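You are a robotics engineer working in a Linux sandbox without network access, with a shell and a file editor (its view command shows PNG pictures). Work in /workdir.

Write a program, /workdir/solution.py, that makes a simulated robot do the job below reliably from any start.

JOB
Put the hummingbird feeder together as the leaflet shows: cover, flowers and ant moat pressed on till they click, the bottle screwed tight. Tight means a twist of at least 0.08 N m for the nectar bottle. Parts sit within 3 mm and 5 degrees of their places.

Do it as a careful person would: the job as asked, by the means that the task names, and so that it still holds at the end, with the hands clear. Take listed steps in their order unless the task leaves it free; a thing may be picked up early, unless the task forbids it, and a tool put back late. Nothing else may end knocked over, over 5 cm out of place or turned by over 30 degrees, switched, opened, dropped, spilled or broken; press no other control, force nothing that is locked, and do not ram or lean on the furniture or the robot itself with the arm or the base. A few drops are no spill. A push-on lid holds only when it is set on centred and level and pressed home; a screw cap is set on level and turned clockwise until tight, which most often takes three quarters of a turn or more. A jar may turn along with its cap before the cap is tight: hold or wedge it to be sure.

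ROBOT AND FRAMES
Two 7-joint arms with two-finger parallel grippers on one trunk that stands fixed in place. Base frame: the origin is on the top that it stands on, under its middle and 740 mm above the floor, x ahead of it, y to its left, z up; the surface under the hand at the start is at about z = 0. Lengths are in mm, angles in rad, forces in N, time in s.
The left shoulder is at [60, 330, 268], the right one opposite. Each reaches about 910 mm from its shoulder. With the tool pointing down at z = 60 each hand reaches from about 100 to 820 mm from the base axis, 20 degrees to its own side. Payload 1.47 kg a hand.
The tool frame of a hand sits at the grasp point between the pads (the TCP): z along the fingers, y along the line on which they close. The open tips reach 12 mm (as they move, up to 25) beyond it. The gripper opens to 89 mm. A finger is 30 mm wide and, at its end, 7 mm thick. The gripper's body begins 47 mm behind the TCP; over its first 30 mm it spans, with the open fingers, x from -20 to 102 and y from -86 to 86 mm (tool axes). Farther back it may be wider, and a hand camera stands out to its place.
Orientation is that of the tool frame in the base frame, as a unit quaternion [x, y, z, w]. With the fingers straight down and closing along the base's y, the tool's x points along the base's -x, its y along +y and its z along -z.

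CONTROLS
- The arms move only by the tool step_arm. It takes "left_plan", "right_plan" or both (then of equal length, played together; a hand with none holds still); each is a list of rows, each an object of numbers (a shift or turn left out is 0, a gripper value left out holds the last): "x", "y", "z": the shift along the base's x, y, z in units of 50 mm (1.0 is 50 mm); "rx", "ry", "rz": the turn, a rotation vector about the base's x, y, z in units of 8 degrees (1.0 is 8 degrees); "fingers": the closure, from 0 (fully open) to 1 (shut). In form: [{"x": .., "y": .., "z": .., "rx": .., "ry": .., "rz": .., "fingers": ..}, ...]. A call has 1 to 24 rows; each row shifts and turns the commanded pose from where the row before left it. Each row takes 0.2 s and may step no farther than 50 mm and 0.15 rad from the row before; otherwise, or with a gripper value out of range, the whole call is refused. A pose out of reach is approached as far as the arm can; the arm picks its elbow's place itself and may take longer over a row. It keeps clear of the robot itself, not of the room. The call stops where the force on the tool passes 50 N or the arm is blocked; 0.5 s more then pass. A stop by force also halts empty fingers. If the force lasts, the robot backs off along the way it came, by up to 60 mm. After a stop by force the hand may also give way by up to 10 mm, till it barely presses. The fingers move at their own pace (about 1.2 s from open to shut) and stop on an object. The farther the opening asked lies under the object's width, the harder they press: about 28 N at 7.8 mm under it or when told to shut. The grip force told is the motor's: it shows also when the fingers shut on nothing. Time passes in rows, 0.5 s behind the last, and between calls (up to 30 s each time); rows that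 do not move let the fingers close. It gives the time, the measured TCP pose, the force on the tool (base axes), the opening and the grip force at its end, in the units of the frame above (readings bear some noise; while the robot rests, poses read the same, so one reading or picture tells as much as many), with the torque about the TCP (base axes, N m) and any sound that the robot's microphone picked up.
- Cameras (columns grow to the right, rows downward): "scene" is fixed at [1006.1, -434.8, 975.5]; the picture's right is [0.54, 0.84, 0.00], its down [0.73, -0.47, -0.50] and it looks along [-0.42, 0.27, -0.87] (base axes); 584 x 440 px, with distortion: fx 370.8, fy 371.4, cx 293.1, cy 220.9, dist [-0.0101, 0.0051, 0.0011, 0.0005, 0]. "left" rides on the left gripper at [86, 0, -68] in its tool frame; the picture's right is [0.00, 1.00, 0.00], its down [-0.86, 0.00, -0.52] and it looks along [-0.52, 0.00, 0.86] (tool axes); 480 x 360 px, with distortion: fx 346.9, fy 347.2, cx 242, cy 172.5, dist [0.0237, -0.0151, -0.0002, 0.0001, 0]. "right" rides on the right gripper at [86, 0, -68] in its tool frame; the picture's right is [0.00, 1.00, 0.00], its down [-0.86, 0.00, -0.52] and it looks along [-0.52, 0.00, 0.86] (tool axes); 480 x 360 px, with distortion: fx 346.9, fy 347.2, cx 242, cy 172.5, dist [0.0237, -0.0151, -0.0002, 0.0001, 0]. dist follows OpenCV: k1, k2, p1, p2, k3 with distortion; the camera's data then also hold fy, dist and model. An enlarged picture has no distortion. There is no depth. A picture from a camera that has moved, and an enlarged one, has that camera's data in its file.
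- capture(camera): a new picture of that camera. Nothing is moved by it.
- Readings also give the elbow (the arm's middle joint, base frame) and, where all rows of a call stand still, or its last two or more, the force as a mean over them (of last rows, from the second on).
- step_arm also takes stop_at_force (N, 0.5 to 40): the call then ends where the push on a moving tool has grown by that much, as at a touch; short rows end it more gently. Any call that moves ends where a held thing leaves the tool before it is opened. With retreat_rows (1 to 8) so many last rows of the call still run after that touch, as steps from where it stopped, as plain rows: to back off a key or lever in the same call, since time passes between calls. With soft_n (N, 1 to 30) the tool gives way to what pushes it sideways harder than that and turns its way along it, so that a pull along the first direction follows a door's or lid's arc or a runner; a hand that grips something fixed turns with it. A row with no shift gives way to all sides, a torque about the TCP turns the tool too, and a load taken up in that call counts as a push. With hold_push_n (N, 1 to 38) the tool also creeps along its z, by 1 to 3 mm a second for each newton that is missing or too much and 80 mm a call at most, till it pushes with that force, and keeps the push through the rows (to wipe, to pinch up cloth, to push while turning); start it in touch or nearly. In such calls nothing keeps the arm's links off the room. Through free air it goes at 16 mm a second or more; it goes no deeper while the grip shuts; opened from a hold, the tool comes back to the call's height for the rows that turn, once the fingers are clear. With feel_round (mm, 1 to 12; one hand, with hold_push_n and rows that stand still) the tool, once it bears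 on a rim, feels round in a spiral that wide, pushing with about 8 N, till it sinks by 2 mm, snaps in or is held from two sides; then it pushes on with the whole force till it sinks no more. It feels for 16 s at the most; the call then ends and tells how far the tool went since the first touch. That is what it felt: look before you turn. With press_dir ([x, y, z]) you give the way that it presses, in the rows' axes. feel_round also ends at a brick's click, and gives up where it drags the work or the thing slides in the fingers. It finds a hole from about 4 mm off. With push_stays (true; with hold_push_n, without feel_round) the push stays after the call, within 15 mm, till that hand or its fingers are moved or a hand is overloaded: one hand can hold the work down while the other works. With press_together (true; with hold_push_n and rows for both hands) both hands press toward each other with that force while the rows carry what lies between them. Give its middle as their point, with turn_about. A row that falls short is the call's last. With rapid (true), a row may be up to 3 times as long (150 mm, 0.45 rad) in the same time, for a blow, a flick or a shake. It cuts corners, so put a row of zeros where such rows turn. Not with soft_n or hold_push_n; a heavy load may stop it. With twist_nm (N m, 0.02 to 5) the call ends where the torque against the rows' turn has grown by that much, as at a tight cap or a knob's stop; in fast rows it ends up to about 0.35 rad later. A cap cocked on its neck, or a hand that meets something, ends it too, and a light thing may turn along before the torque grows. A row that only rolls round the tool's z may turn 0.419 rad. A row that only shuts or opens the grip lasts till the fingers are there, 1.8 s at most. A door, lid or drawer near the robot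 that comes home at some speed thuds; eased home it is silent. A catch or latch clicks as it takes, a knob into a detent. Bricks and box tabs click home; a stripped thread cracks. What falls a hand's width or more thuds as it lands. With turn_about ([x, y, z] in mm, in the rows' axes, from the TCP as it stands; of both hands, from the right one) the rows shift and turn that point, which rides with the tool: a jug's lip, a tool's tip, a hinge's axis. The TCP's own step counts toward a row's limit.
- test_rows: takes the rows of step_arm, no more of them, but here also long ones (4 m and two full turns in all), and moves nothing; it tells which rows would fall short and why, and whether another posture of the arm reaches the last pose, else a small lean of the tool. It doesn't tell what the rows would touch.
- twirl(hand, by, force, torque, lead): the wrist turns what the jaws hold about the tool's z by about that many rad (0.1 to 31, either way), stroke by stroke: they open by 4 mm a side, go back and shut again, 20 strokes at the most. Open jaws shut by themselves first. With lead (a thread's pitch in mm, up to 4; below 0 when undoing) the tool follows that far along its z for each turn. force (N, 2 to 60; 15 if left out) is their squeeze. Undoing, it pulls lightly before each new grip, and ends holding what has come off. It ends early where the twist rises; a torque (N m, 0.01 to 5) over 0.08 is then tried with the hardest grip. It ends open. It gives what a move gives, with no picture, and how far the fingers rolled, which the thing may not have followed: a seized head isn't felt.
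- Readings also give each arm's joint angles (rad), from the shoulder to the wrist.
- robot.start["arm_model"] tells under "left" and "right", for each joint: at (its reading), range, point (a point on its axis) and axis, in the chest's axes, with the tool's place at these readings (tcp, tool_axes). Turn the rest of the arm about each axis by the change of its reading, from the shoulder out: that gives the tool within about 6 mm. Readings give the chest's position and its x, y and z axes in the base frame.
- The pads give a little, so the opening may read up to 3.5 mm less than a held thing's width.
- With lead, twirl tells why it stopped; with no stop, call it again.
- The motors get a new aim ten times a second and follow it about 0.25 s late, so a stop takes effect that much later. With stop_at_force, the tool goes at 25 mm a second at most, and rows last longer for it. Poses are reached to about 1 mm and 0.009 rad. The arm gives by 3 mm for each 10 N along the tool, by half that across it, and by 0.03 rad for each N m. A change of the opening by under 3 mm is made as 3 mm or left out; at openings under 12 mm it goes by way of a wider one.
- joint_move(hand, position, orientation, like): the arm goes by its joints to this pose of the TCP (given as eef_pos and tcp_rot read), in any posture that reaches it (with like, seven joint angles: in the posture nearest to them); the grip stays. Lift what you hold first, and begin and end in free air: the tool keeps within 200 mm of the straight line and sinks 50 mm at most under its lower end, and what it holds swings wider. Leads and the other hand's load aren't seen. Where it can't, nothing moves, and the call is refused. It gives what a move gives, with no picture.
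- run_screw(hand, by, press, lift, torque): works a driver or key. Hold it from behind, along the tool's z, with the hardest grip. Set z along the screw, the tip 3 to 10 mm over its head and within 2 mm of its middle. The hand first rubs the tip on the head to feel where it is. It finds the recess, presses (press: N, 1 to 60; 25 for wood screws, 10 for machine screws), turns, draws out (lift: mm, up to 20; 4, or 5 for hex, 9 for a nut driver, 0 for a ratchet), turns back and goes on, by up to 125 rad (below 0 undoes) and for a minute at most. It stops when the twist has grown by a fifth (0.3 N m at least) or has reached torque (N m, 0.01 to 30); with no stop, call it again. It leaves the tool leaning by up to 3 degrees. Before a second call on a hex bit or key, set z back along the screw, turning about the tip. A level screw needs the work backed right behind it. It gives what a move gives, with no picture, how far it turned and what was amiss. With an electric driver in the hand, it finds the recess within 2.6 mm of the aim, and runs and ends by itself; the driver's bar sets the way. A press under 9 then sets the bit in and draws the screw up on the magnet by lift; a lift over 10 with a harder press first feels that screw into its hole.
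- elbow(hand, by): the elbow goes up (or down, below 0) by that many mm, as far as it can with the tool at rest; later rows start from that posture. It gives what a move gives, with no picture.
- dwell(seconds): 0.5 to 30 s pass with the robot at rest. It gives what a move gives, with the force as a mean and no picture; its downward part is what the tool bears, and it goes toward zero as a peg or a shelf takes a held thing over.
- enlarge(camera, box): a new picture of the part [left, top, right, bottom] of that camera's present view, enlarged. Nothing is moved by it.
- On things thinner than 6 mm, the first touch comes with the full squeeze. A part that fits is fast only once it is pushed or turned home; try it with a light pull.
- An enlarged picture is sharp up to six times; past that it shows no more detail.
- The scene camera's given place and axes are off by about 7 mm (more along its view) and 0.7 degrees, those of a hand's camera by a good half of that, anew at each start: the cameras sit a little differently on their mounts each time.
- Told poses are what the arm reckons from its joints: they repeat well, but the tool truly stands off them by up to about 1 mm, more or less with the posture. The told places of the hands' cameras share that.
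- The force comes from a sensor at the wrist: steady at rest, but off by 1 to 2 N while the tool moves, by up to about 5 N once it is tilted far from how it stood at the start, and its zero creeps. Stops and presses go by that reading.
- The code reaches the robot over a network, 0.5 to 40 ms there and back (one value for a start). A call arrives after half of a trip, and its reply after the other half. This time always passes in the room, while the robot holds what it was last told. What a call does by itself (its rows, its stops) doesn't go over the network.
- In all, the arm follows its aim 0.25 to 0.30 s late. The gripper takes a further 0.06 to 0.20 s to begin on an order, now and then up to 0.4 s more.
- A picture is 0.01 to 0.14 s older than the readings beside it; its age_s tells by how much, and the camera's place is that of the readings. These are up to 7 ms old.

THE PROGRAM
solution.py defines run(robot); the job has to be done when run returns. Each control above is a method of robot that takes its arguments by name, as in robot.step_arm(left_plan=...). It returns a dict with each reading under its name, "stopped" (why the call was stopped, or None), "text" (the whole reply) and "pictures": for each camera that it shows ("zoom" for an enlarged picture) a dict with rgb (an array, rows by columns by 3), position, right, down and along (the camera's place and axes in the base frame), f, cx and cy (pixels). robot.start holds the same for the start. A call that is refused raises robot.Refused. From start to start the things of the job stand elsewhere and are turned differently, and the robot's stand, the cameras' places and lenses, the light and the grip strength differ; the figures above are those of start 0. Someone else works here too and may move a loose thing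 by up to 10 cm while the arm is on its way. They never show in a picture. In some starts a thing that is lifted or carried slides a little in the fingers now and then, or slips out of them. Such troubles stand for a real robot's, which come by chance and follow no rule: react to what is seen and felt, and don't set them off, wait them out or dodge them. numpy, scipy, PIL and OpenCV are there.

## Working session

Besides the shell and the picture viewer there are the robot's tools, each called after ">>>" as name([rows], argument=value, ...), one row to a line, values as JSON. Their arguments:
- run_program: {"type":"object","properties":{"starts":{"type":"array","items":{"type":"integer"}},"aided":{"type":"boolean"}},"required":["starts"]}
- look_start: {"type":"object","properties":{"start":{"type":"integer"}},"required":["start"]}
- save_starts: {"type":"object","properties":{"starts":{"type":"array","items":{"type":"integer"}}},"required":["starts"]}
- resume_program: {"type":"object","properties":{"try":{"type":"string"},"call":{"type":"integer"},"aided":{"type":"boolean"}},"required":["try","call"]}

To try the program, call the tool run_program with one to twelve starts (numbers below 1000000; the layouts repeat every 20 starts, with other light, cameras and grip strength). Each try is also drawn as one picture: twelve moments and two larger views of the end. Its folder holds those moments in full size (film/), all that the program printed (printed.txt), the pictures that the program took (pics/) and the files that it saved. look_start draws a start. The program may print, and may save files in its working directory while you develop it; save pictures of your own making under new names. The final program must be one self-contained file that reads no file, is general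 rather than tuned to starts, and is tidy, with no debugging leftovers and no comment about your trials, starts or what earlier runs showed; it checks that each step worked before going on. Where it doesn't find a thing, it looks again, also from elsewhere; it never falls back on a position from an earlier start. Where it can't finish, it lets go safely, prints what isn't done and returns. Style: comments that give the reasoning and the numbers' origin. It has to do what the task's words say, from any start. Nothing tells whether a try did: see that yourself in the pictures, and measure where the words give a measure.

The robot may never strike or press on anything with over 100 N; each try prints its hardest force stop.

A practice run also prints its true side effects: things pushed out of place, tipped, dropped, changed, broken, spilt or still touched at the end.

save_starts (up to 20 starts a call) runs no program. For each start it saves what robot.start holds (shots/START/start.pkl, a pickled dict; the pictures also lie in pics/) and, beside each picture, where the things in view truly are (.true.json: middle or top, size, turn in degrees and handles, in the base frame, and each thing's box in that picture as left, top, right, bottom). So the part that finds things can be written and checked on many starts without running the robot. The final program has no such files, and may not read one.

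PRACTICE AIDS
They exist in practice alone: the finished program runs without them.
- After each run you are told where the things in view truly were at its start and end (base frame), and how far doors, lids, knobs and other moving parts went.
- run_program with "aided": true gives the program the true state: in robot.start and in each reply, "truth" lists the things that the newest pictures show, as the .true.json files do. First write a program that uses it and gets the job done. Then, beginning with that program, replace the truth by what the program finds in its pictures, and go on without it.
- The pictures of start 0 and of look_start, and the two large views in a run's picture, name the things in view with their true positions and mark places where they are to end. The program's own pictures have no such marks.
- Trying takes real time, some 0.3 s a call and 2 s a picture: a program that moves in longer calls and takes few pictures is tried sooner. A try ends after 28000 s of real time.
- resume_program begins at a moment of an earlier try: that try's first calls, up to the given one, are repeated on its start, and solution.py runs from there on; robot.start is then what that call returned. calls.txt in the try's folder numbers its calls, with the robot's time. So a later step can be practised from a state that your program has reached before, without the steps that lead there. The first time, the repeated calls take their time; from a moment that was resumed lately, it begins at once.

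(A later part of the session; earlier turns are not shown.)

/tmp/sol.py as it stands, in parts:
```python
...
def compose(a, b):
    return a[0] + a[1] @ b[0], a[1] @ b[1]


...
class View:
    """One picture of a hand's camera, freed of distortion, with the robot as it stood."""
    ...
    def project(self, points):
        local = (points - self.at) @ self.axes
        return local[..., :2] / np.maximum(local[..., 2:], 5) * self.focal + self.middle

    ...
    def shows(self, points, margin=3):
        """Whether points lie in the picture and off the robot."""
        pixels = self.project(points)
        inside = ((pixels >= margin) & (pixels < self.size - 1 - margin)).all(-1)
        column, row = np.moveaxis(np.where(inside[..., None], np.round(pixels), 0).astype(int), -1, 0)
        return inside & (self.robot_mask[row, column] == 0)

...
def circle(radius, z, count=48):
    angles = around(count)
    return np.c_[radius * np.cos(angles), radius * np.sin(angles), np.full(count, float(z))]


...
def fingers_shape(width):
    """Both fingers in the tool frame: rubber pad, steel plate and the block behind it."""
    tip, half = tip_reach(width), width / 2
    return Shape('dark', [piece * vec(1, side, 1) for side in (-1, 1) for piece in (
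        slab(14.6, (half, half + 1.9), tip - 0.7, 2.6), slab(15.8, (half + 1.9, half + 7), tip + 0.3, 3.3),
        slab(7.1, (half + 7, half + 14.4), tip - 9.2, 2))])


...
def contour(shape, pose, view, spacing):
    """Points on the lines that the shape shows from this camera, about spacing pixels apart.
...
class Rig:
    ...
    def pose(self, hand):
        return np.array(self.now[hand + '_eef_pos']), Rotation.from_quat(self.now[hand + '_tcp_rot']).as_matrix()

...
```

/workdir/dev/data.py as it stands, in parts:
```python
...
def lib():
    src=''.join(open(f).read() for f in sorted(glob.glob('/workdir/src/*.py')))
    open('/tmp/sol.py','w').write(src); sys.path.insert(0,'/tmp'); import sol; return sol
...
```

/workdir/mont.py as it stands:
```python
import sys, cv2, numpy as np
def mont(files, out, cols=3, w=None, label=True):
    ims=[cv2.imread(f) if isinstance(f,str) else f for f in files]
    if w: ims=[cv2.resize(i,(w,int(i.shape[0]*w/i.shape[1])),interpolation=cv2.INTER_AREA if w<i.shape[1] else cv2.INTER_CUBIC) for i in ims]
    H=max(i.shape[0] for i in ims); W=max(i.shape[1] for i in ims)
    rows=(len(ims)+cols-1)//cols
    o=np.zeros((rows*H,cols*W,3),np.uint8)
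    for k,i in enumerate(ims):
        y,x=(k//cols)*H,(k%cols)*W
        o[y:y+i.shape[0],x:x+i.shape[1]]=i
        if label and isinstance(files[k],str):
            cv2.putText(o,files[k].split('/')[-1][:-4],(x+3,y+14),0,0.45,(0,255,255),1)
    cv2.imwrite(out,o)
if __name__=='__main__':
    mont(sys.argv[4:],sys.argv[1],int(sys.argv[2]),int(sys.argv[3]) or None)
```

View /workdir/v/a.png

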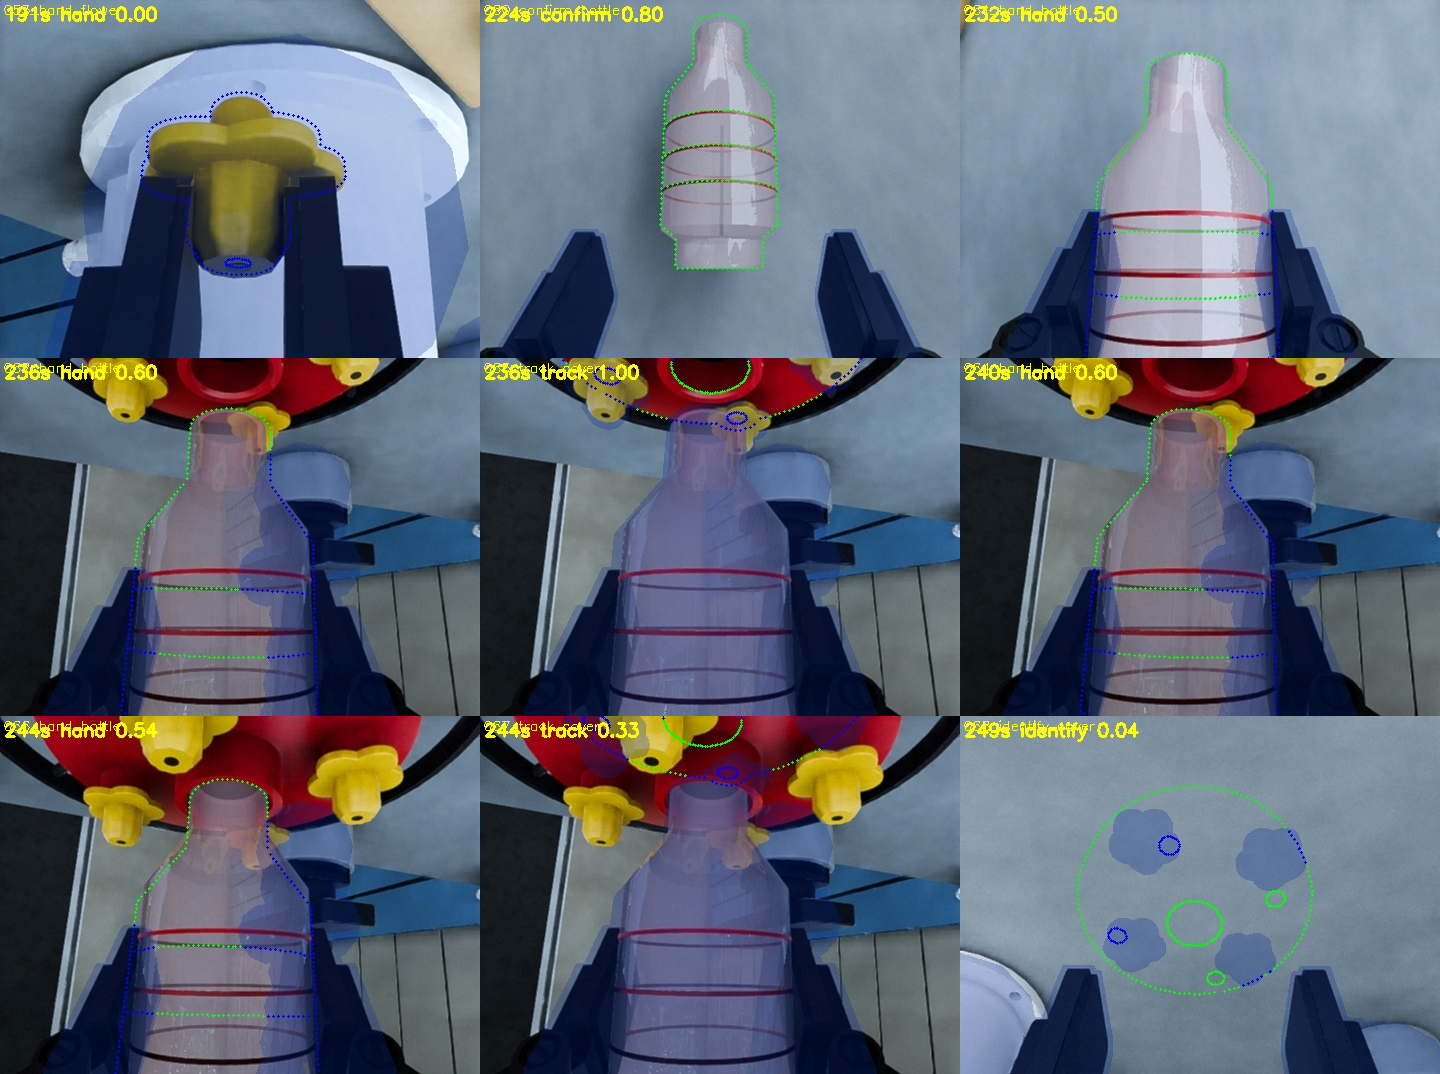

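```bash
cd /workdir; grep -v "  #" runs/016_start1/log.txt | grep -v "leaflet\|PLAN" | cut -c1-150 | awk '$1<420' | tail -n +14
```

```text
 43.8 SEE identify basin v21 [ 451.7 -144.6   19.2] tilt 0.0 low -0.0 share 0.88 err [ 1.7 -0.6 -0.8] tilt 0 
 47.9 SEE identify ring v22 [ 680.6 -143.1    9. ] tilt 0.0 low -0.1 share 0.99 err [-0.4 -1.1 -1. ] tilt 0 
 51.9 SEE confirm ring v23 [ 680.7 -143.2    9. ] tilt 0.0 low -0.2 share 0.07 err [-55.3  45.8  -1. ] tilt 0 LOW
 51.9 PRINT the ring: the ring is no longer as it was
 53.4 SPOT ring [ 742.6 -201.1    9.1] v24
 54.9 SEE identify ring v25 [ 748.9 -201.3    9. ] tilt 0.0 low -0.1 share 0.97 err [-0.1 -2.3 -1. ] tilt 0 
 61.3 SEE confirm ring v26 [ 749.4 -201.1    9. ] tilt 0.0 low -0.1 share 0.79 err [ 0.4 -2.1 -1. ] tilt 0 
 66.7 HAND ring v27 d [-0.1 -0.8 -0.1] [-0.  -0.2  0. ] shares ['1.00', '1.00'] err [ 0.3 -0.4 -0.8] tilt 0
 68.7 HAND ring v28 d [-0.2 -0.1  0.2] [ 0.  -0.5 -0.1] shares ['0.95', '0.94'] err [ 0.2 -0.1 -1.3] tilt 0
 68.7 SEE track basin v29 [ 451.3 -145.7   19.2] tilt 0.0 low -0.1 share 0.55 err [ 1.3 -1.7 -0.8] tilt 0 
 75.0 SEE identify ring v30 [ 452.8 -145.8   27.4] tilt 0.0 low 18.3 share 1.00 err [ 0.8 -0.8 -0.6] tilt 0 
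 78.1 SEE identify cover v31 [869.1 -13.9  15. ] tilt 0.0 low -0.1 share 0.95 err [ 0.1 -1.9 -0. ] tilt 0 
 84.4 SEE confirm cover v32 [870.9 -12.8  13.7] tilt 0.8 low -2.1 share 0.76 err [ 1.9 -0.8 -1.3] tilt 0 
 90.9 HAND cover v33 d [ 0.2 -0.1 -0.9] [ 0.  -1.   0.3] shares ['0.99', '0.99'] err [ 0.9 -0.6  0.4] tilt 0
 96.8 HAND cover v34 d [ 0.7 -0.  -0.6] [-0.1  0.4 -0.2] shares ['0.92', '0.92'] err [ 0.2 -1.8  1.2] tilt 0
 96.8 SEE track ring v35 [ 452.1 -147.4   27.4] tilt 0.0 low 18.3 share 1.00 err [ 0.1 -2.4 -0.6] tilt 0 
109.0 SEE identify flower v36 [ 145.2 -122.5   24.3] tilt 35.2 low 12.0 share 0.87 err [ 1.2 -1.5 -0.7] tilt 7 
114.9 SEE confirm flower v37 [ 145.1 -122.4   24.3] tilt 34.2 low 11.9 share 0.40 err [ 1.1 -1.4 -0.7] tilt 7 LOW
114.9 PRINT the flowers: the flower is no longer as it was
116.3 SEE identify flower v38 [  -7.2 -130.4   24.3] tilt 0.0 low 12.0 share 0.99 err [-0.2  0.6 -0.7] tilt 0 
123.8 SEE confirm flower v39 [  -7.3 -130.4   24.4] tilt 0.0 low 12.1 share 0.48 err [-0.3  0.6 -0.6] tilt 0 LOW
123.8 PRINT the flowers: the flower is no longer as it was
127.6 SEE identify flower v40 [237.7  52.4  12.3] tilt 0.0 low -0.1 share 1.00 err [ 0.7  0.4 -0.7] tilt 0 
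130.9 SEE confirm flower v41 [237.6  52.4  12.2] tilt 0.0 low -0.1 share 0.99 err [ 0.6  0.4 -0.8] tilt 0 
136.5 HAND flower v42 d [-0.6 -0.   0.5] [-0.   0.2  0.1] shares ['1.00', '1.00'] err [-0.8 -0.3 -1.3] tilt 0
139.2 HAND flower v43 d [ 0.9 -0.  -0.7] [-0.  -0.1  0.2] shares ['0.84', '0.84'] err [ 1.1 -0.1 -0.3] tilt 0
139.2 SEE track cover v44 [ 452.2 -146.2   45. ] tilt 0.0 low 29.9 share 0.96 err [ 1.2 -1.2 -0. ] tilt 0 
149.2 SEE identify flower v45 [361.6   3.   12.3] tilt 0.0 low -0.1 share 0.97 err [ 0.6  0.  -0.7] tilt 0 
151.6 SEE confirm flower v46 [361.7   3.2  12.3] tilt 0.0 low -0.1 share 0.97 err [ 0.7  0.2 -0.7] tilt 0 
157.8 HAND flower v47 d [ 0.7 -0.1  0.9] [-0.  -0.3  0.2] shares ['0.91', '0.91'] err [ 0.1  0.5 -0.5] tilt 0
160.3 HAND flower v48 d [ 1.1  0.  -0.9] [-0.   0.3  0. ] shares ['0.99', '0.99'] err [ 0.9 -0.6  0.3] tilt 1
160.3 SEE track cover v49 [ 451.4 -146.9   45. ] tilt 0.0 low 30.0 share 0.93 err [1.4 0.1 0. ] tilt 0 
169.7 SPOT flower [ 139.2 -124.5   24.4] v50
172.2 SEE identify flower v51 [ 144.  -120.6   24.7] tilt 8.0 low 12.0 share 1.00 err [ 0.   0.4 -0.3] tilt 7 
174.9 SEE confirm flower v52 [ 144.  -120.7   24.7] tilt 8.0 low 11.9 share 0.95 err [ 0.   0.3 -0.3] tilt 7 
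180.5 HAND flower v53 d [ 0.2 -0.   0.5] [-0.1 -0.7  0.7] shares ['1.00', '1.00'] err [-0.3 -0.4 -0.3] tilt 7
183.0 HAND flower v54 d [-0.3  0.2  0.4] [-0.1 -0.4  0.3] shares ['0.76', '0.72'] err [-0.2 -0.5 -0.9] tilt 1
183.0 SEE track cover v55 [ 451.9 -147.5   45.1] tilt 0.0 low 30.1 share 0.99 err [ 0.9 -0.5  0.1] tilt 0 
198.2 SPOT flower [  -5.2 -132.4   24.4] v56
200.5 SEE identify flower v57 [  -6.2 -130.3   24.3] tilt 0.0 low 12.0 share 0.98 err [ 0.8  0.7 -0.7] tilt 0 
207.5 SEE confirm flower v58 [  -6.3 -130.7   25.1] tilt 0.6 low 12.8 share 0.18 err [0.7 0.3 0.1] tilt 0 LOW
207.5 PRINT the flowers: the flower is no longer as it was
215.3 SPOT flower [  -8.2 -128.3   24.4] v59
220.4 SEE identify flower v60 [  -6.5 -130.1   24.3] tilt 0.0 low 12.0 share 0.91 err [ 0.5  0.9 -0.7] tilt 0 
228.7 SEE confirm flower v61 [  -6.7 -130.1   24.4] tilt 0.0 low 12.1 share 0.48 err [ 0.3  0.9 -0.6] tilt 0 LOW
228.7 PRINT the flowers: the flower is no longer as it was
234.6 SPOT flower [  -8.5 -132.1   24.4] v62
236.3 SEE identify flower v63 [  -6.4 -130.4   24.3] tilt 0.0 low 12.0 share 1.00 err [ 0.6  0.6 -0.7] tilt 0 
242.7 SEE confirm flower v64 [  -6.6 -130.4   24.5] tilt 0.0 low 12.1 share 0.42 err [ 0.4  0.6 -0.5] tilt 0 LOW
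242.7 PRINT the flowers: the flower is no longer as it was
247.3 SPOT flower [  -8.4 -132.4   24.4] v65
250.3 SEE identify flower v66 [  -6.3 -130.4   24.3] tilt 0.0 low 12.0 share 0.97 err [ 0.7  0.6 -0.7] tilt 0 
262.2 SEE confirm flower v67 [  -6.3 -130.5   24.4] tilt 0.0 low 12.0 share 0.18 err [ 0.7  0.5 -0.6] tilt 0 LOW
262.2 PRINT the flowers: the flower is no longer as it was
270.1 SPOT flower None v68
271.0 SPOT flower None v69
280.7 SPOT flower None v70
317.1 SPOT flower [ 482.  -166.    55.4] v86
322.1 SEE identify flower v87 [ 492.4 -130.1   54. ] tilt 35.6 low 41.7 share 0.77 err [ 2.4 -2.1 -4. ] tilt 0 
325.2 SEE confirm flower v88 [ 489.8 -129.1   55.4] tilt 35.6 low 43.1 share 0.05 err [-0.2 -1.1 -2.6] tilt 0 LOW
325.2 PRINT the flowers: the flower is no longer as it was
329.2 SPOT flower None v89
331.6 SPOT flower None v90
333.9 SPOT flower None v91
366.9 SPOT flower None v107
366.9 PRINT the flowers: the flower is nowhere to be seen
374.0 SPOT flower None v108
374.9 SPOT flower None v109
377.3 SPOT flower None v110
413.0 SPOT flower None v126
413.0 PRINT the flowers: the flower is nowhere to be seen
418.4 SPOT flower None v127
```

```bash
cd /workdir/runs/016_start1/ov; python3 /workdir/mont.py /workdir/v/a.png 3 480 036* 037* 038* 039* 058* 061* 064* 067* 087*
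```

```text
(no output)
```

View /workdir/v/a.png

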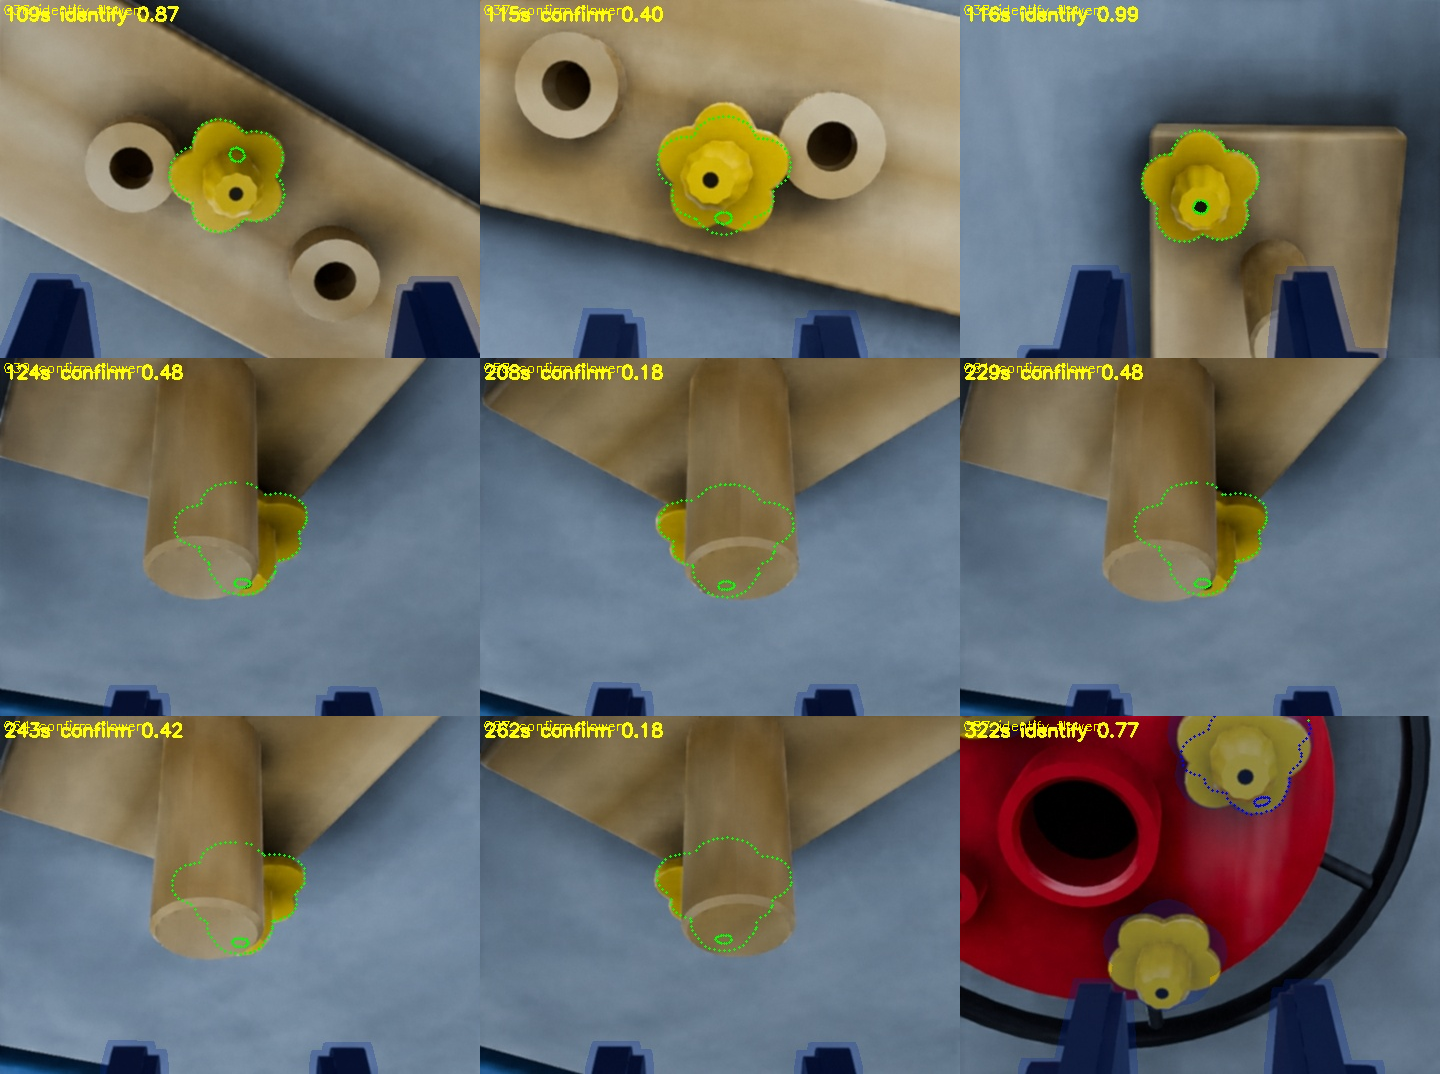

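```bash
cd /workdir; grep -v "  #" runs/016_start4/log.txt | grep -v "leaflet\|PLAN" | cut -c1-140 | awk '$1<330' | tail -n +5 | grep -v "HAND\|share 0.9[0-9] \|share 1.00"; echo ======; grep -v "  #" runs/016_start7/log.txt | grep -v "leaflet" | cut -c1-150 | awk '$1<560' | tail -n +4 | grep -v "share 0.9[0-9] \|share 1.00\|'0.9.', '0.9.'\|'1.00'"
```

```text
 37.5 SPOT basin [282.  242.   19.2] v26
 37.5 SPOT ring [214.   34.    9.1] v26
 37.5 SPOT cover [ 346. -218.   15.] v26
 37.5 SPOT bottle [ 26. 838.  27.] v26
 37.5 SPOT moat [342. 466.  28.] v26
 37.5 SPOT board [222.  534.   27.5] v26
 37.5 SPOT flower [170.  630.   12.3] v26
 37.5 SPOT flower [362.  526.   12.3] v26
 37.5 SPOT flower [170.  270.   12.3] v26
 37.5 SPOT flower [262.  434.   24.4] v26
 37.5 BOARD [215.  537.6  27.5] -94 ['0.37', '0.43']
 47.7 SEE confirm basin v28 [288.5 238.9  19.3] tilt 0.0 low 0.1 share 0.46 err [ 3.5 -0.1 -0.7] tilt 0 LOW
 47.7 PRINT the ring: the basin is no longer as it was
 49.2 SPOT basin [286.5 241.   19.2] v29
 68.8 SEE identify basin v33 [370.  181.7  21.7] tilt 3.1 low -0.1 share 0.86 err [1.  1.7 1.7] tilt 0 
 74.7 SEE confirm ring v35 [211.7  35.1   9. ] tilt 0.0 low -0.1 share 0.83 err [ 0.7  2.1 -1. ] tilt 0 
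 82.1 SEE track basin v38 [371.1 179.9  19.2] tilt 0.0 low -0.0 share 0.64 err [ 2.1 -0.1 -0.8] tilt 0 
 88.6 SEE identify ring v39 [371.8 179.7  27.4] tilt 0.0 low 18.3 share 0.87 err [ 2.8 -0.3 -0.6] tilt 0 
153.1 SEE identify flower v50 [359.9 532.5  12.3] tilt 0.0 low -0.0 share 0.86 err [-0.1 -0.5 -0.7] tilt 0 
155.6 SEE confirm flower v52 [359.9 532.7  12.3] tilt 0.0 low -0.0 share 0.86 err [-0.1 -0.3 -0.7] tilt 0 
197.1 SEE identify flower v61 [187.7 472.   12.6] tilt 47.6 low -0.1 share 0.62 err [-72.3  34.    0.6] tilt 41 
204.5 SEE confirm flower v62 [187.1 476.   24.6] tilt 48.1 low 12.0 share 0.01 err [-72.9  38.   12.6] tilt 41 LOW
204.5 PRINT the flowers: the flower is no longer as it was
208.9 SPOT flower [257.7 446.   12.3] v63
210.6 SEE identify flower v64 [205.7 415.5  23.4] tilt 126.9 low 12.0 share 0.35 err [-54.3 -22.5  11.4] tilt 41 LOW
213.4 SPOT flower [263.7 428.   12.3] v65
214.7 SEE identify flower v66 [260.2 431.4  11. ] tilt 123.8 low -0.0 share 0.46 err [ 0.2 -6.6 -1. ] tilt 41 LOW
225.1 SPOT flower [309.7 186.   55.4] v67
234.6 SEE confirm flower v69 [323.  202.3  58.1] tilt 1.1 low 45.7 share 0.77 err [ 0.  -0.7  0.1] tilt 0 
241.5 SEE track cover v72 [367.8 184.6  45. ] tilt 0.0 low 30.0 share 0.16 err [-83.2  15.6 -33. ] tilt 1 LOW
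247.3 SEE identify cover v73 [358.  144.9  45. ] tilt 0.0 low 30.0 share 0.03 err [  48.  -202.1 -474. ] tilt 1 LOW
250.6 SPOT cover None v74
251.4 SPOT cover None v75
253.7 SPOT cover None v76
285.4 SPOT cover None v92
285.4 PRINT the flowers: the cover is nowhere to be seen
293.0 SEE identify flower v93 [410.4  34.9  11.9] tilt 44.1 low -0.1 share 0.47 err [ 33.4   2.9 -46.1] tilt 0 LOW
294.9 SPOT flower [372.8 -35.5  12.3] v94
299.3 SEE identify flower v95 [319.1 -22.8  12.4] tilt 0.0 low 0.0 share 0.51 err [-37.9   2.2 -45.6] tilt 0 LOW
301.2 SPOT flower [334.8 -33.5  12.3] v96
303.6 SEE identify flower v97 [355.9 -55.6  11.1] tilt 122.8 low -0.0 share 0.54 err [ -1.1 -30.6 -46.9] tilt 0 LOW
307.9 SPOT flower [300.8  84.5  12.3] v98
310.1 SEE identify flower v99 [321.   72.7  11.9] tilt 42.6 low -0.1 share 0.41 err [  2.   20.7 -46.1] tilt 0 LOW
======
 34.3 SPOT basin [254.  238.   19.2] v26
 34.3 SPOT ring [274.   -6.    9.1] v26
 34.3 SPOT cover [ 390. -226.   15.] v26
 34.3 SPOT bottle [110. 754.  27.] v26
 34.3 SPOT moat [354. 406.  28.] v26
 34.3 SPOT board [234.  554.   27.5] v26
 34.3 SPOT flower [250.  570.   24.4] v26
 34.3 SPOT flower [390.  270.   12.3] v26
 34.3 SPOT flower [122.  594.   12.3] v26
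 34.3 SPOT flower [334.  574.   12.3] v26
 34.3 BOARD [228.  558.6  27.5] -91 ['0.61', '0.68']
 42.9 PLAN ring ('right', 'grip 0', array([252.9, 238.2,  18.4]), 0.0, True) cpu 0.1
 53.6 SEE track basin v32 [252.8 237.7  19.3] tilt 0.1 low 0.1 share 0.66 err [-0.2  0.7 -0.7] tilt 0 
 65.5 PLAN cover ('right', 'grip 0', array([252.8, 237.7,  30. ]), 0.0, True) cpu 0.1
 92.8 SEE identify flower v39 [250.3 568.8  23.3] tilt 124.8 low 12.0 share 0.83 err [-3.7 -3.2 -1.7] tilt 0 
 92.8 PLAN flower None cpu 0.2
 92.8 PLAN flower ('left', 'grip 20', array([280.,  90.,   0.]), None, False) cpu 0.6
 98.8 SEE confirm flower v40 [250.5 568.7  23.4] tilt 126.8 low 12.0 share 0.29 err [-3.5 -3.3 -1.6] tilt 0 LOW
 98.8 PRINT the flowers: the flower is no longer as it was
100.9 SEE identify flower v41 [386.3 263.1  18.9] tilt 0.3 low 6.6 share 0.85 err [ 2.3 -5.9  5.9] tilt 0 
100.9 PLAN flower ('left', 'grip 1', array([282.5, 208.1,  45. ]), 0.0, True) cpu 0.4
104.1 SEE confirm flower v42 [382.1 264.8  12.4] tilt 0.0 low 0.0 share 0.66 err [-1.9 -4.2 -0.6] tilt 0 
109.8 HAND flower v43 d [-0.8 -0.3 -0.4] [-0.   0.1  0.1] shares ['0.44', '0.36'] err [-0.4 -2.   0.8] tilt 10
111.2 HAND flower v44 d [-0.3 -0.1  0.1] [-0.  -0.1 -0.1] shares ['0.43', '0.45'] err [ 0.9 -1.5  0.8] tilt 10
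111.2 SEE track cover v45 [253.7 237.4  45. ] tilt 0.0 low 30.0 share 0.49 err [ 1.7 -2.6  0. ] tilt 0 LOW
127.4 HAND flower v47 d [-0.2 -0.1  0.2] [-0.  -0.2 -0.1] shares ['0.45', '0.43'] err [ 0.2 -1.6  0.6] tilt 10
131.0 HAND flower v48 d [-0.1  0.   0.2] [ 0.  -0.2 -0.1] shares ['0.50', '0.50'] err [ 0.8 -1.9 -0.3] tilt 10
131.0 SEE track cover v49 [253.3 237.5  45. ] tilt 0.0 low 30.0 share 0.46 err [ 1.3 -2.5 -0. ] tilt 0 LOW
143.6 HAND flower v51 d [-0.2 -0.   0.3] [-0.  -0.1 -0. ] shares ['0.50', '0.49'] err [ 0.4 -1.4 -0.4] tilt 10
147.2 HAND flower v52 d [-0.2 -0.   0.6] [ 0.  -0.2 -0.1] shares ['0.48', '0.49'] err [ 0.6 -1.  -0.9] tilt 11
147.2 SEE track cover v53 [253.4 237.5  45. ] tilt 0.0 low 30.0 share 0.46 err [ 1.4 -2.5  0. ] tilt 0 LOW
161.2 HAND flower v55 d [-0.2  0.   0.1] [ 0.   0.1 -0.1] shares ['0.48', '0.49'] err [ 1.5 -1.2 -0.6] tilt 11
171.7 SEE identify flower v56 [127.1 597.   18.3] tilt 0.2 low 5.9 share 0.85 err [ 7.1 -4.   5.3] tilt 0 
171.7 PLAN flower ('left', 'grip 1', array([282.4, 271.2,  45. ]), 0.0, True) cpu 0.3
174.6 SEE confirm flower v57 [122.2 597.5  12.4] tilt 0.0 low 0.0 share 0.52 err [ 2.2 -3.5 -0.6] tilt 0 LOW
174.6 PRINT the flowers: the flower is no longer as it was
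176.8 SEE identify flower v58 [334.4 575.2  11.3] tilt 126.7 low -0.0 share 0.88 err [ 1.4 -3.8 -1.7] tilt 0 
176.8 PLAN flower None cpu 0.2
176.8 PLAN flower ('left', 'grip 11', array([310.,  90.,   0.]), 0.9, False) cpu 0.6
183.3 SEE confirm flower v59 [334.4 575.2  11.5] tilt 128.9 low -0.1 share 0.23 err [ 1.4 -3.8 -1.5] tilt 0 LOW
183.3 PRINT the flowers: the flower is no longer as it was
186.6 SPOT flower [124.3 598.8  12.3] v60
188.3 PLAN flower None cpu 0.2
188.3 PLAN flower ('left', 'grip 14', array([235.,  90.,   0.]), 0.9, False) cpu 0.6
194.6 SEE confirm flower v62 [123.  598.5  11.4] tilt 127.3 low -0.0 share 0.23 err [ 3.  -2.5 -1.6] tilt 0 LOW
194.6 PRINT the flowers: the flower is no longer as it was
196.6 SPOT flower [109.1 595.   12.3] v63
198.5 SEE identify flower v64 [114.  602.2  17.7] tilt 0.9 low 5.3 share 0.73 err [-6.   1.2  4.7] tilt 0 
198.5 PLAN flower ('left', 'grip 1', array([282.4, 271.2,  45. ]), 0.0, True) cpu 0.3
202.6 SEE confirm flower v65 [118.1 601.2  12.3] tilt 0.0 low -0.0 share 0.20 err [-1.9  0.2 -0.7] tilt 0 LOW
202.6 PRINT the flowers: the flower is no longer as it was
207.8 SPOT flower [248.4 577.2  24.4] v66
209.3 SEE identify flower v67 [254.  576.5  24.4] tilt 0.0 low 12.0 share 0.55 err [ 0.   4.5 -0.6] tilt 0 LOW
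213.3 SPOT flower [334.4 575.2  12.3] v68
216.1 SEE identify flower v69 [328.7 574.1  18.9] tilt 0.8 low 6.5 share 0.84 err [-4.3 -4.9  5.9] tilt 0 
216.1 PLAN flower ('left', 'grip 1', array([282.4, 271.2,  45. ]), 0.0, True) cpu 0.4
219.2 SEE confirm flower v70 [328.1 577.2  12.4] tilt 0.0 low 0.1 share 0.60 err [-4.9 -1.8 -0.6] tilt 0 
224.9 HAND flower v71 d [0. 0. 0.] [0. 0. 0.] shares ['0.27', '0.30'] err [-2.3 -2.9 -0.2] tilt 10
224.9 PRINT the flowers: the flower is not in the fingers as it should be
234.1 SEE identify flower v72 [306.   86.7  16.9] tilt 0.8 low 4.5 share 0.74 err [-7.  -0.3  3.9] tilt 0 
234.1 PLAN flower ('left', 'grip 2', array([282.4, 271.2,  45. ]), 0.0, True) cpu 0.4
237.7 SEE confirm flower v73 [309.3  88.3  12.3] tilt 0.0 low -0.0 share 0.59 err [-3.7  1.3 -0.7] tilt 0 
243.4 HAND flower v74 d [-1.2 -0.7  1.5] [-0.4 -1.8 -0.7] shares ['0.39', '0.48'] err [ 0.1  0.2 -2.8] tilt 1
246.2 HAND flower v75 d [0.2 0.  0.1] [-0.  -0.3 -0.1] shares ['0.49', '0.49'] err [-0.6  0.1 -2.9] tilt 2
246.2 SEE track cover v76 [249.5 241.4  45. ] tilt 0.0 low 30.0 share 0.34 err [-3.5  2.4  0. ] tilt 0 LOW
259.4 HAND flower v78 d [-0.   0.1  0.2] [ 0.  -0.5  0. ] shares ['0.48', '0.51'] err [-0.1  0.1 -2.8] tilt 2
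269.6 SPOT flower [252.8 572.6  24.4] v79
272.6 SEE identify flower v80 [255.3 577.4  28.4] tilt 2.0 low 15.9 share 0.62 err [1.3 5.4 3.4] tilt 0 
272.6 PLAN flower ('left', 'grip 1', array([224.2, 208.7,  45. ]), 0.0, True) cpu 0.5
275.9 SEE confirm flower v81 [256.7 575.4  24.4] tilt 0.0 low 12.0 share 0.14 err [ 2.7  3.4 -0.6] tilt 0 LOW
275.9 PRINT the flowers: the flower is no longer as it was
278.3 SPOT flower [252.  572.2  24.4] v82
285.7 SEE identify flower v83 [255.2 577.5  28.5] tilt 1.5 low 16.1 share 0.67 err [1.2 5.5 3.5] tilt 0 
285.7 PLAN flower ('left', 'grip 1', array([224.2, 208.7,  45. ]), 0.0, True) cpu 0.4
288.8 SEE confirm flower v84 [256.3 575.8  24.4] tilt 0.0 low 12.0 share 0.17 err [ 2.3  3.8 -0.6] tilt 0 LOW
288.8 PRINT the flowers: the flower is no longer as it was
290.3 SPOT flower [253.3 575.4  24.4] v85
292.6 SEE identify flower v86 [249.9 574.8  24.4] tilt 0.0 low 12.0 share 0.53 err [-4.1  2.8 -0.6] tilt 0 LOW
295.1 SPOT flower [111.3 593.4  12.3] v87
299.2 SEE identify flower v88 [126.5 605.2  17.9] tilt 0.3 low 5.5 share 0.84 err [6.5 4.2 4.9] tilt 0 
299.2 PLAN flower ('left', 'grip 1', array([224.2, 208.7,  45. ]), 0.0, True) cpu 0.4
301.9 SEE confirm flower v89 [126.6 605.2  17.8] tilt 0.4 low 5.5 share 0.83 err [6.6 4.2 4.8] tilt 0 
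308.2 PRINT the flowers: the fingers missed the flower
313.5 SEE identify flower v90 [131.6 598.3  12.1] tilt 44.5 low -0.1 share 0.69 err [1.6 3.3 0.1] tilt 41 
313.5 PLAN flower ('left', 'grip 3', array([222.1, 269.4,  45. ]), 0.0, True) cpu 0.4
317.3 SEE confirm flower v91 [131.2 598.9  12. ] tilt 39.7 low 0.0 share 0.48 err [ 1.2  3.9 -0. ] tilt 41 LOW
317.3 PRINT the flowers: the flower is no longer as it was
318.9 SPOT flower [249.2 575.5  24.4] v92
321.9 SEE identify flower v93 [258.7 570.4  28.9] tilt 0.5 low 16.5 share 0.80 err [ 4.7 -1.6  3.9] tilt 0 
321.9 PLAN flower ('left', 'grip 1', array([224.2, 208.7,  45. ]), 0.0, True) cpu 0.5
325.2 SEE confirm flower v94 [256.3 568.5  24.4] tilt 0.0 low 12.0 share 0.53 err [ 2.3 -3.5 -0.6] tilt 0 LOW
325.2 PRINT the flowers: the flower is no longer as it was
326.6 SPOT flower [252.7 568.4  24.4] v95
329.0 SEE identify flower v96 [250.5 568.5  23.3] tilt 124.3 low 12.0 share 0.86 err [-3.5 -3.5 -1.7] tilt 0 
329.0 PLAN flower None cpu 0.3
329.0 PLAN flower ('left', 'grip 20', array([235.,  90.,   0.]), None, False) cpu 0.7
334.5 SEE confirm flower v97 [250.6 568.5  23.3] tilt 125.6 low 12.0 share 0.22 err [-3.4 -3.5 -1.7] tilt 0 LOW
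334.5 PRINT the flowers: the flower is no longer as it was
336.8 SPOT flower [253.6 572.3  24.4] v98
339.1 SEE identify flower v99 [254.2 567.8  24.4] tilt 0.0 low 12.0 share 0.80 err [ 0.2 -4.2 -0.6] tilt 0 
339.1 PLAN flower ('left', 'grip 3', array([222.1, 269.4,  45. ]), 0.0, True) cpu 0.4
342.9 SEE confirm flower v100 [254.3 567.8  24.2] tilt 0.0 low 11.9 share 0.68 err [ 0.3 -4.2 -0.8] tilt 0 
348.7 HAND flower v101 d [-1.6  0.7 -2.6] [-0.1  5.   0.1] shares ['0.31', '0.49'] err [ 2.8 -1.8  1.8] tilt 1
350.5 HAND flower v102 d [ 2.8  0.7 -0.5] [ 0.5 -1.4 -0.9] shares ['0.33', '0.45'] err [ 6.1 -1.9  0.7] tilt 5
350.5 SEE track cover v103 [261.6 238.1  45.1] tilt 0.0 low 30.0 share 0.58 err [ 5.6 -3.9  0.1] tilt 0 
354.1 HAND flower v104 d [-0.3  1.3  0.3] [ 0.2 -1.   0.3] shares ['0.41', '0.51'] err [ 6.1 -2.6  0.5] tilt 4
354.1 SEE track cover v105 [261.9 237.6  45.1] tilt 0.0 low 30.0 share 0.53 err [ 5.9 -4.4  0.1] tilt 0 LOW
364.3 HAND flower v107 d [ 1.8  1.  -3.5] [-0.9 -3.  -0.4] shares ['0.52', '0.86'] err [ 9.4 -3.5  3. ] tilt 3
367.7 SEE track cover v109 [260.5 238.4  45. ] tilt 0.0 low 30.0 share 0.55 err [ 4.5 -3.6  0. ] tilt 0 LOW
383.9 HAND flower v111 d [0. 0. 0.] [0. 0. 0.] shares ['0.00', '0.00'] err [ 7.1 -7.1  3. ] tilt 1
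387.3 HAND flower v112 d [0. 0. 0.] [0. 0. 0.] shares ['0.00', '0.00'] err [ 6.7 -7.4  3.8] tilt 1
387.3 SEE track cover v113 [259.  235.7  45. ] tilt 0.0 low 30.0 share 0.51 err [ 3.  -6.3  0. ] tilt 0 LOW
400.4 HAND flower v115 d [0. 0. 0.] [0. 0. 0.] shares ['0.00', '0.00'] err [ 6.9 -7.1  3.3] tilt 1
403.8 HAND flower v116 d [0. 0. 0.] [0. 0. 0.] shares ['0.00', '0.00'] err [ 6.2 -7.5  3.2] tilt 1
403.8 SEE track cover v117 [259.6 235.7  45.1] tilt 0.1 low 30.0 share 0.63 err [ 3.6 -6.3  0.1] tilt 0 
407.4 HAND flower v118 d [0. 0. 0.] [0. 0. 0.] shares ['0.00', '0.00'] err [ 7.  -7.2  3.1] tilt 2
407.4 SEE track cover v119 [259.4 235.8  45.1] tilt 0.0 low 30.0 share 0.48 err [ 3.4 -6.2  0.1] tilt 0 LOW
422.0 HAND flower v121 d [0. 0. 0.] [0. 0. 0.] shares ['0.00', '0.00'] err [ 7.1 -6.9  3.8] tilt 1
425.4 PRINT the flowers: the flower does not go in
433.1 SEE identify flower v122 [224.   91.9  18.6] tilt 0.8 low 6.2 share 0.85 err [-4.  -5.1  5.6] tilt 0 
433.1 PLAN flower ('right', 'grip 0', array([227. , 210.1,  45. ]), 0.0, True) cpu 0.4
442.1 SEE confirm flower v123 [224.9  89.3  12.4] tilt 0.0 low 0.0 share 0.12 err [-3.1 -7.7 -0.6] tilt 0 LOW
442.1 PRINT the flowers: the flower is no longer as it was
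446.7 SPOT flower None v124
449.6 SPOT flower [124.5 598.5  12.3] v125
451.2 SEE identify flower v126 [129.9 599.4  12. ] tilt 40.0 low -0.0 share 0.76 err [-0.1  4.4 -0. ] tilt 41 
451.2 PLAN flower ('left', 'grip 1', array([227. , 210.1,  45. ]), 0.0, True) cpu 0.5
455.6 SEE confirm flower v127 [130.7 599.1  12.1] tilt 37.7 low -0.0 share 0.58 err [0.7 4.1 0.1] tilt 41 
461.6 HAND flower v128 d [0. 0. 0.] [0. 0. 0.] shares ['0.35', '0.31'] err [ 0.4  1.7 -0.1] tilt 39
461.6 PRINT the flowers: the flower is not in the fingers as it should be
470.3 SEE identify flower v129 [226.   98.2  11.1] tilt 125.5 low -0.1 share 0.86 err [ 3.  -1.8 -1.9] tilt 0 
470.3 PLAN flower None cpu 0.3
470.3 PLAN flower ('left', 'grip 10', array([235.,  90.,   0.]), 0.9, False) cpu 1.0
477.4 SEE confirm flower v130 [227.2  98.5  12.9] tilt 123.6 low 1.5 share 0.21 err [ 4.2 -1.5 -0.1] tilt 0 LOW
477.4 PRINT the flowers: the flower is no longer as it was
482.5 SPOT flower [262.   93.9  12.3] v131
485.0 PLAN flower None cpu 0.2
485.0 PLAN flower ('left', 'grip 14', array([265.,  90.,   0.]), 0.9, False) cpu 0.6
489.9 SEE confirm flower v133 [266.7 105.   11.8] tilt 124.8 low 0.2 share 0.07 err [-3.3  4.   0.8] tilt 124 LOW
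489.9 PRINT the flowers: the flower is no longer as it was
491.5 SPOT flower [268.   92.2  12.3] v134
493.0 SEE identify flower v135 [266.6  98.6  11.3] tilt 121.8 low -0.0 share 0.82 err [-3.4 -2.4  0.3] tilt 124 
493.0 PLAN flower None cpu 0.2
493.0 PLAN flower ('left', 'grip 10', array([265.,  90.,   0.]), 0.9, False) cpu 0.5
496.7 SEE confirm flower v136 [266.6  99.4  10. ] tilt 122.0 low -1.5 share 0.29 err [-3.4 -1.6 -1. ] tilt 124 LOW
496.7 PRINT the flowers: the flower is no longer as it was
498.4 SPOT flower [225.8  90.9  12.3] v137
500.6 SEE identify flower v138 [228.5  96.5  18.7] tilt 0.3 low 6.3 share 0.85 err [ 5.5 -3.5  5.7] tilt 0 
500.6 PLAN flower ('right', 'grip 0', array([227. , 210.1,  45. ]), 0.0, True) cpu 0.4
508.9 SEE confirm flower v139 [227.7  93.8  12.4] tilt 0.0 low 0.0 share 0.15 err [ 4.7 -6.2 -0.6] tilt 0 LOW
508.9 PRINT the flowers: the flower is no longer as it was
510.9 SPOT flower [228.6 104.6  12.3] v140
513.4 PLAN flower ('right', 'grip 0', array([227. , 210.1,  45. ]), 0.0, True) cpu 0.1
532.9 SPOT flower [270.5 102.5  12.3] v146
535.7 PLAN flower None cpu 0.2
535.7 PLAN flower ('right', 'grip 14', array([265.,  90.,   0.]), 0.9, False) cpu 0.8
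541.9 SEE confirm flower v148 [269.8 101.   11.7] tilt 123.1 low -0.2 share 0.79 err [-0.2  0.   0.7] tilt 124 
```

```bash
cd /workdir; cat dev/data.py; cat > dev/vw.py <<'EOF'
"""loads views.pkl of a run into View objects of the present source"""
import pickle, glob, types, numpy as np, cv2, sys
np.set_printoptions(precision=2, suppress=True, linewidth=200)
S = types.ModuleType('S'); sys.modules['S'] = S
exec(compile(''.join(open(f).read() for f in sorted(glob.glob('/workdir/src/*.py'))), 'S', 'exec'), S.__dict__)
def load(run):
    views, fits = {}, []
    with open(f'/workdir/runs/{run}/views.pkl', 'rb') as f:
        while True:
            try: k, d = pickle.load(f)
            except Exception: break
            if k == 'view': views[d['id']] = d
            else: fits.append(d)
    return views, fits
def view(d, correction=None):
    v = S.View.__new__(S.View); v.__dict__.update(d); v.rgb = cv2.imdecode(d['png'], 1)
    if correction is not None: v.at, v.axes = S.compose(v.told, correction)
    if not hasattr(v, 'far'): v.far = np.inf
    return v
def draw(v, shape=None, pose=None, text='', mask=True):
    im = np.ascontiguousarray(v.rgb[:, :, ::-1]).copy()
    if mask: im[v.robot_mask > 0] = im[v.robot_mask > 0] * 0.75 + (40, 10, 0)
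    if shape is not None:
        loc = S.contour(shape, pose, v, 5)[0]; W = pose[0] + loc @ pose[1].T
        for u, ok in zip(v.project(W), v.shows(W)):
            if abs(u).max() < 3000: cv2.circle(im, tuple(np.round(u * 8).astype(int).tolist()), 8, (0, 255, 0) if ok else (255, 0, 0), -1, shift=3)
    cv2.putText(im, text, (4, 20), 0, .6, (0, 255, 255), 2)
    return im
def mont(ims, cols, out='/workdir/v/a.png', w=480):
    ims = [cv2.resize(i, (w, w * 3 // 4), interpolation=cv2.INTER_AREA) for i in ims]
    while len(ims) % cols: ims.append(np.zeros_like(ims[0]))
    cv2.imwrite(out, np.vstack([np.hstack(ims[i:i + cols]) for i in range(0, len(ims), cols)]))
EOF
cat > dev/c1.py <<'EOF'
from vw import *
ims=[]
for run,hand in (('016_start2','right'),('016_start7','left')):
    V,F=load(run)
    for i,d in V.items():
        if 'calibrate' in d['where'] and d['hand']==hand and d['t']<40:
            v=view(d); ims.append(draw(v,S.fingers_shape(v.width),v.tool,'%s %d'%(run[-1],i),False))
mont(ims,4,w=400)
EOF
cd dev && python3 c1.py
```

```text
import pickle, glob, sys, numpy as np, cv2
sys.path.insert(0,'/workdir'); from mont import mont
np.set_printoptions(precision=2,suppress=True,linewidth=170)
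def load(pat='006_*'):
    return {int(f.split('start')[1].split('/')[0]):pickle.load(open(f,'rb')) for f in sorted(glob.glob(f'/workdir/runs/{pat}/data.pkl'))}
import builtins
def lib():
    src=''.join(open(f).read() for f in sorted(glob.glob('/workdir/src/*.py')))
    open('/tmp/sol.py','w').write(src); sys.path.insert(0,'/tmp'); import sol; return sol
S=lib(); globals().update({k:v for k,v in vars(S).items() if not k.startswith('__')})
def mk(v,corr=None):
    at,ax=v['told']
    pic=dict(rgb=v['rgb'],position=at,right=ax[:,0],down=ax[:,1],along=ax[:,2],f=v['focal'][0],fy=v['focal'][1],cx=v['middle'][0],cy=v['middle'][1],dist=v.get('dist',0))
    balls={h:robot_balls(h,v['joints'][h],89) for h in HANDS} if 'joints' in v else v['balls']
    w=View(pic,v['camera'],corr or NO_CORRECTION,balls,v['tool'] and compose(invert(v['tool']),v['told']),v['width']); w.tag=v.get('tag'); w.thing=v.get('thing'); return w
def draw(view,shape,pose,text='',k=2,gamma=1):
    im=cv2.resize((255*(view.rgb[:,:,::-1]/255.)**gamma).astype('u1'),None,fx=k,fy=k,interpolation=cv2.INTER_CUBIC)
    loc,n,kind=contour(shape,pose,view,4); P=pose[0]+loc@pose[1].T
    for u,ok in zip(view.project(P),view.shows(P)): cv2.circle(im,tuple(np.round((u*k+(k-1)/2)*8).astype(int).tolist()),6,(0,255,0) if ok else (255,0,0),-1,shift=3)
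    cv2.putText(im,text,(4,22),0,.7,(0,255,255),2); return im
def corrections(D):
    C={'scene':NO_CORRECTION}
    for h in HANDS:
        F=[mk(v) for v in D['views'] if v['tag']=='finger' and v['camera']==h]
        for w in F: w.robot_mask=np.zeros(w.rgb.shape[:2],'u1')
        pose,sc=fit(fingers_shape(F[0].width),F[0].tool,F,(4,4,4,.005,.005,.005),(7,6,4,3,2,1,.6),F[0].tool[1])
        C[h]=compose(compose(invert(F[0].told),F[0].tool),compose(invert(pose),F[0].told))
    return C
```

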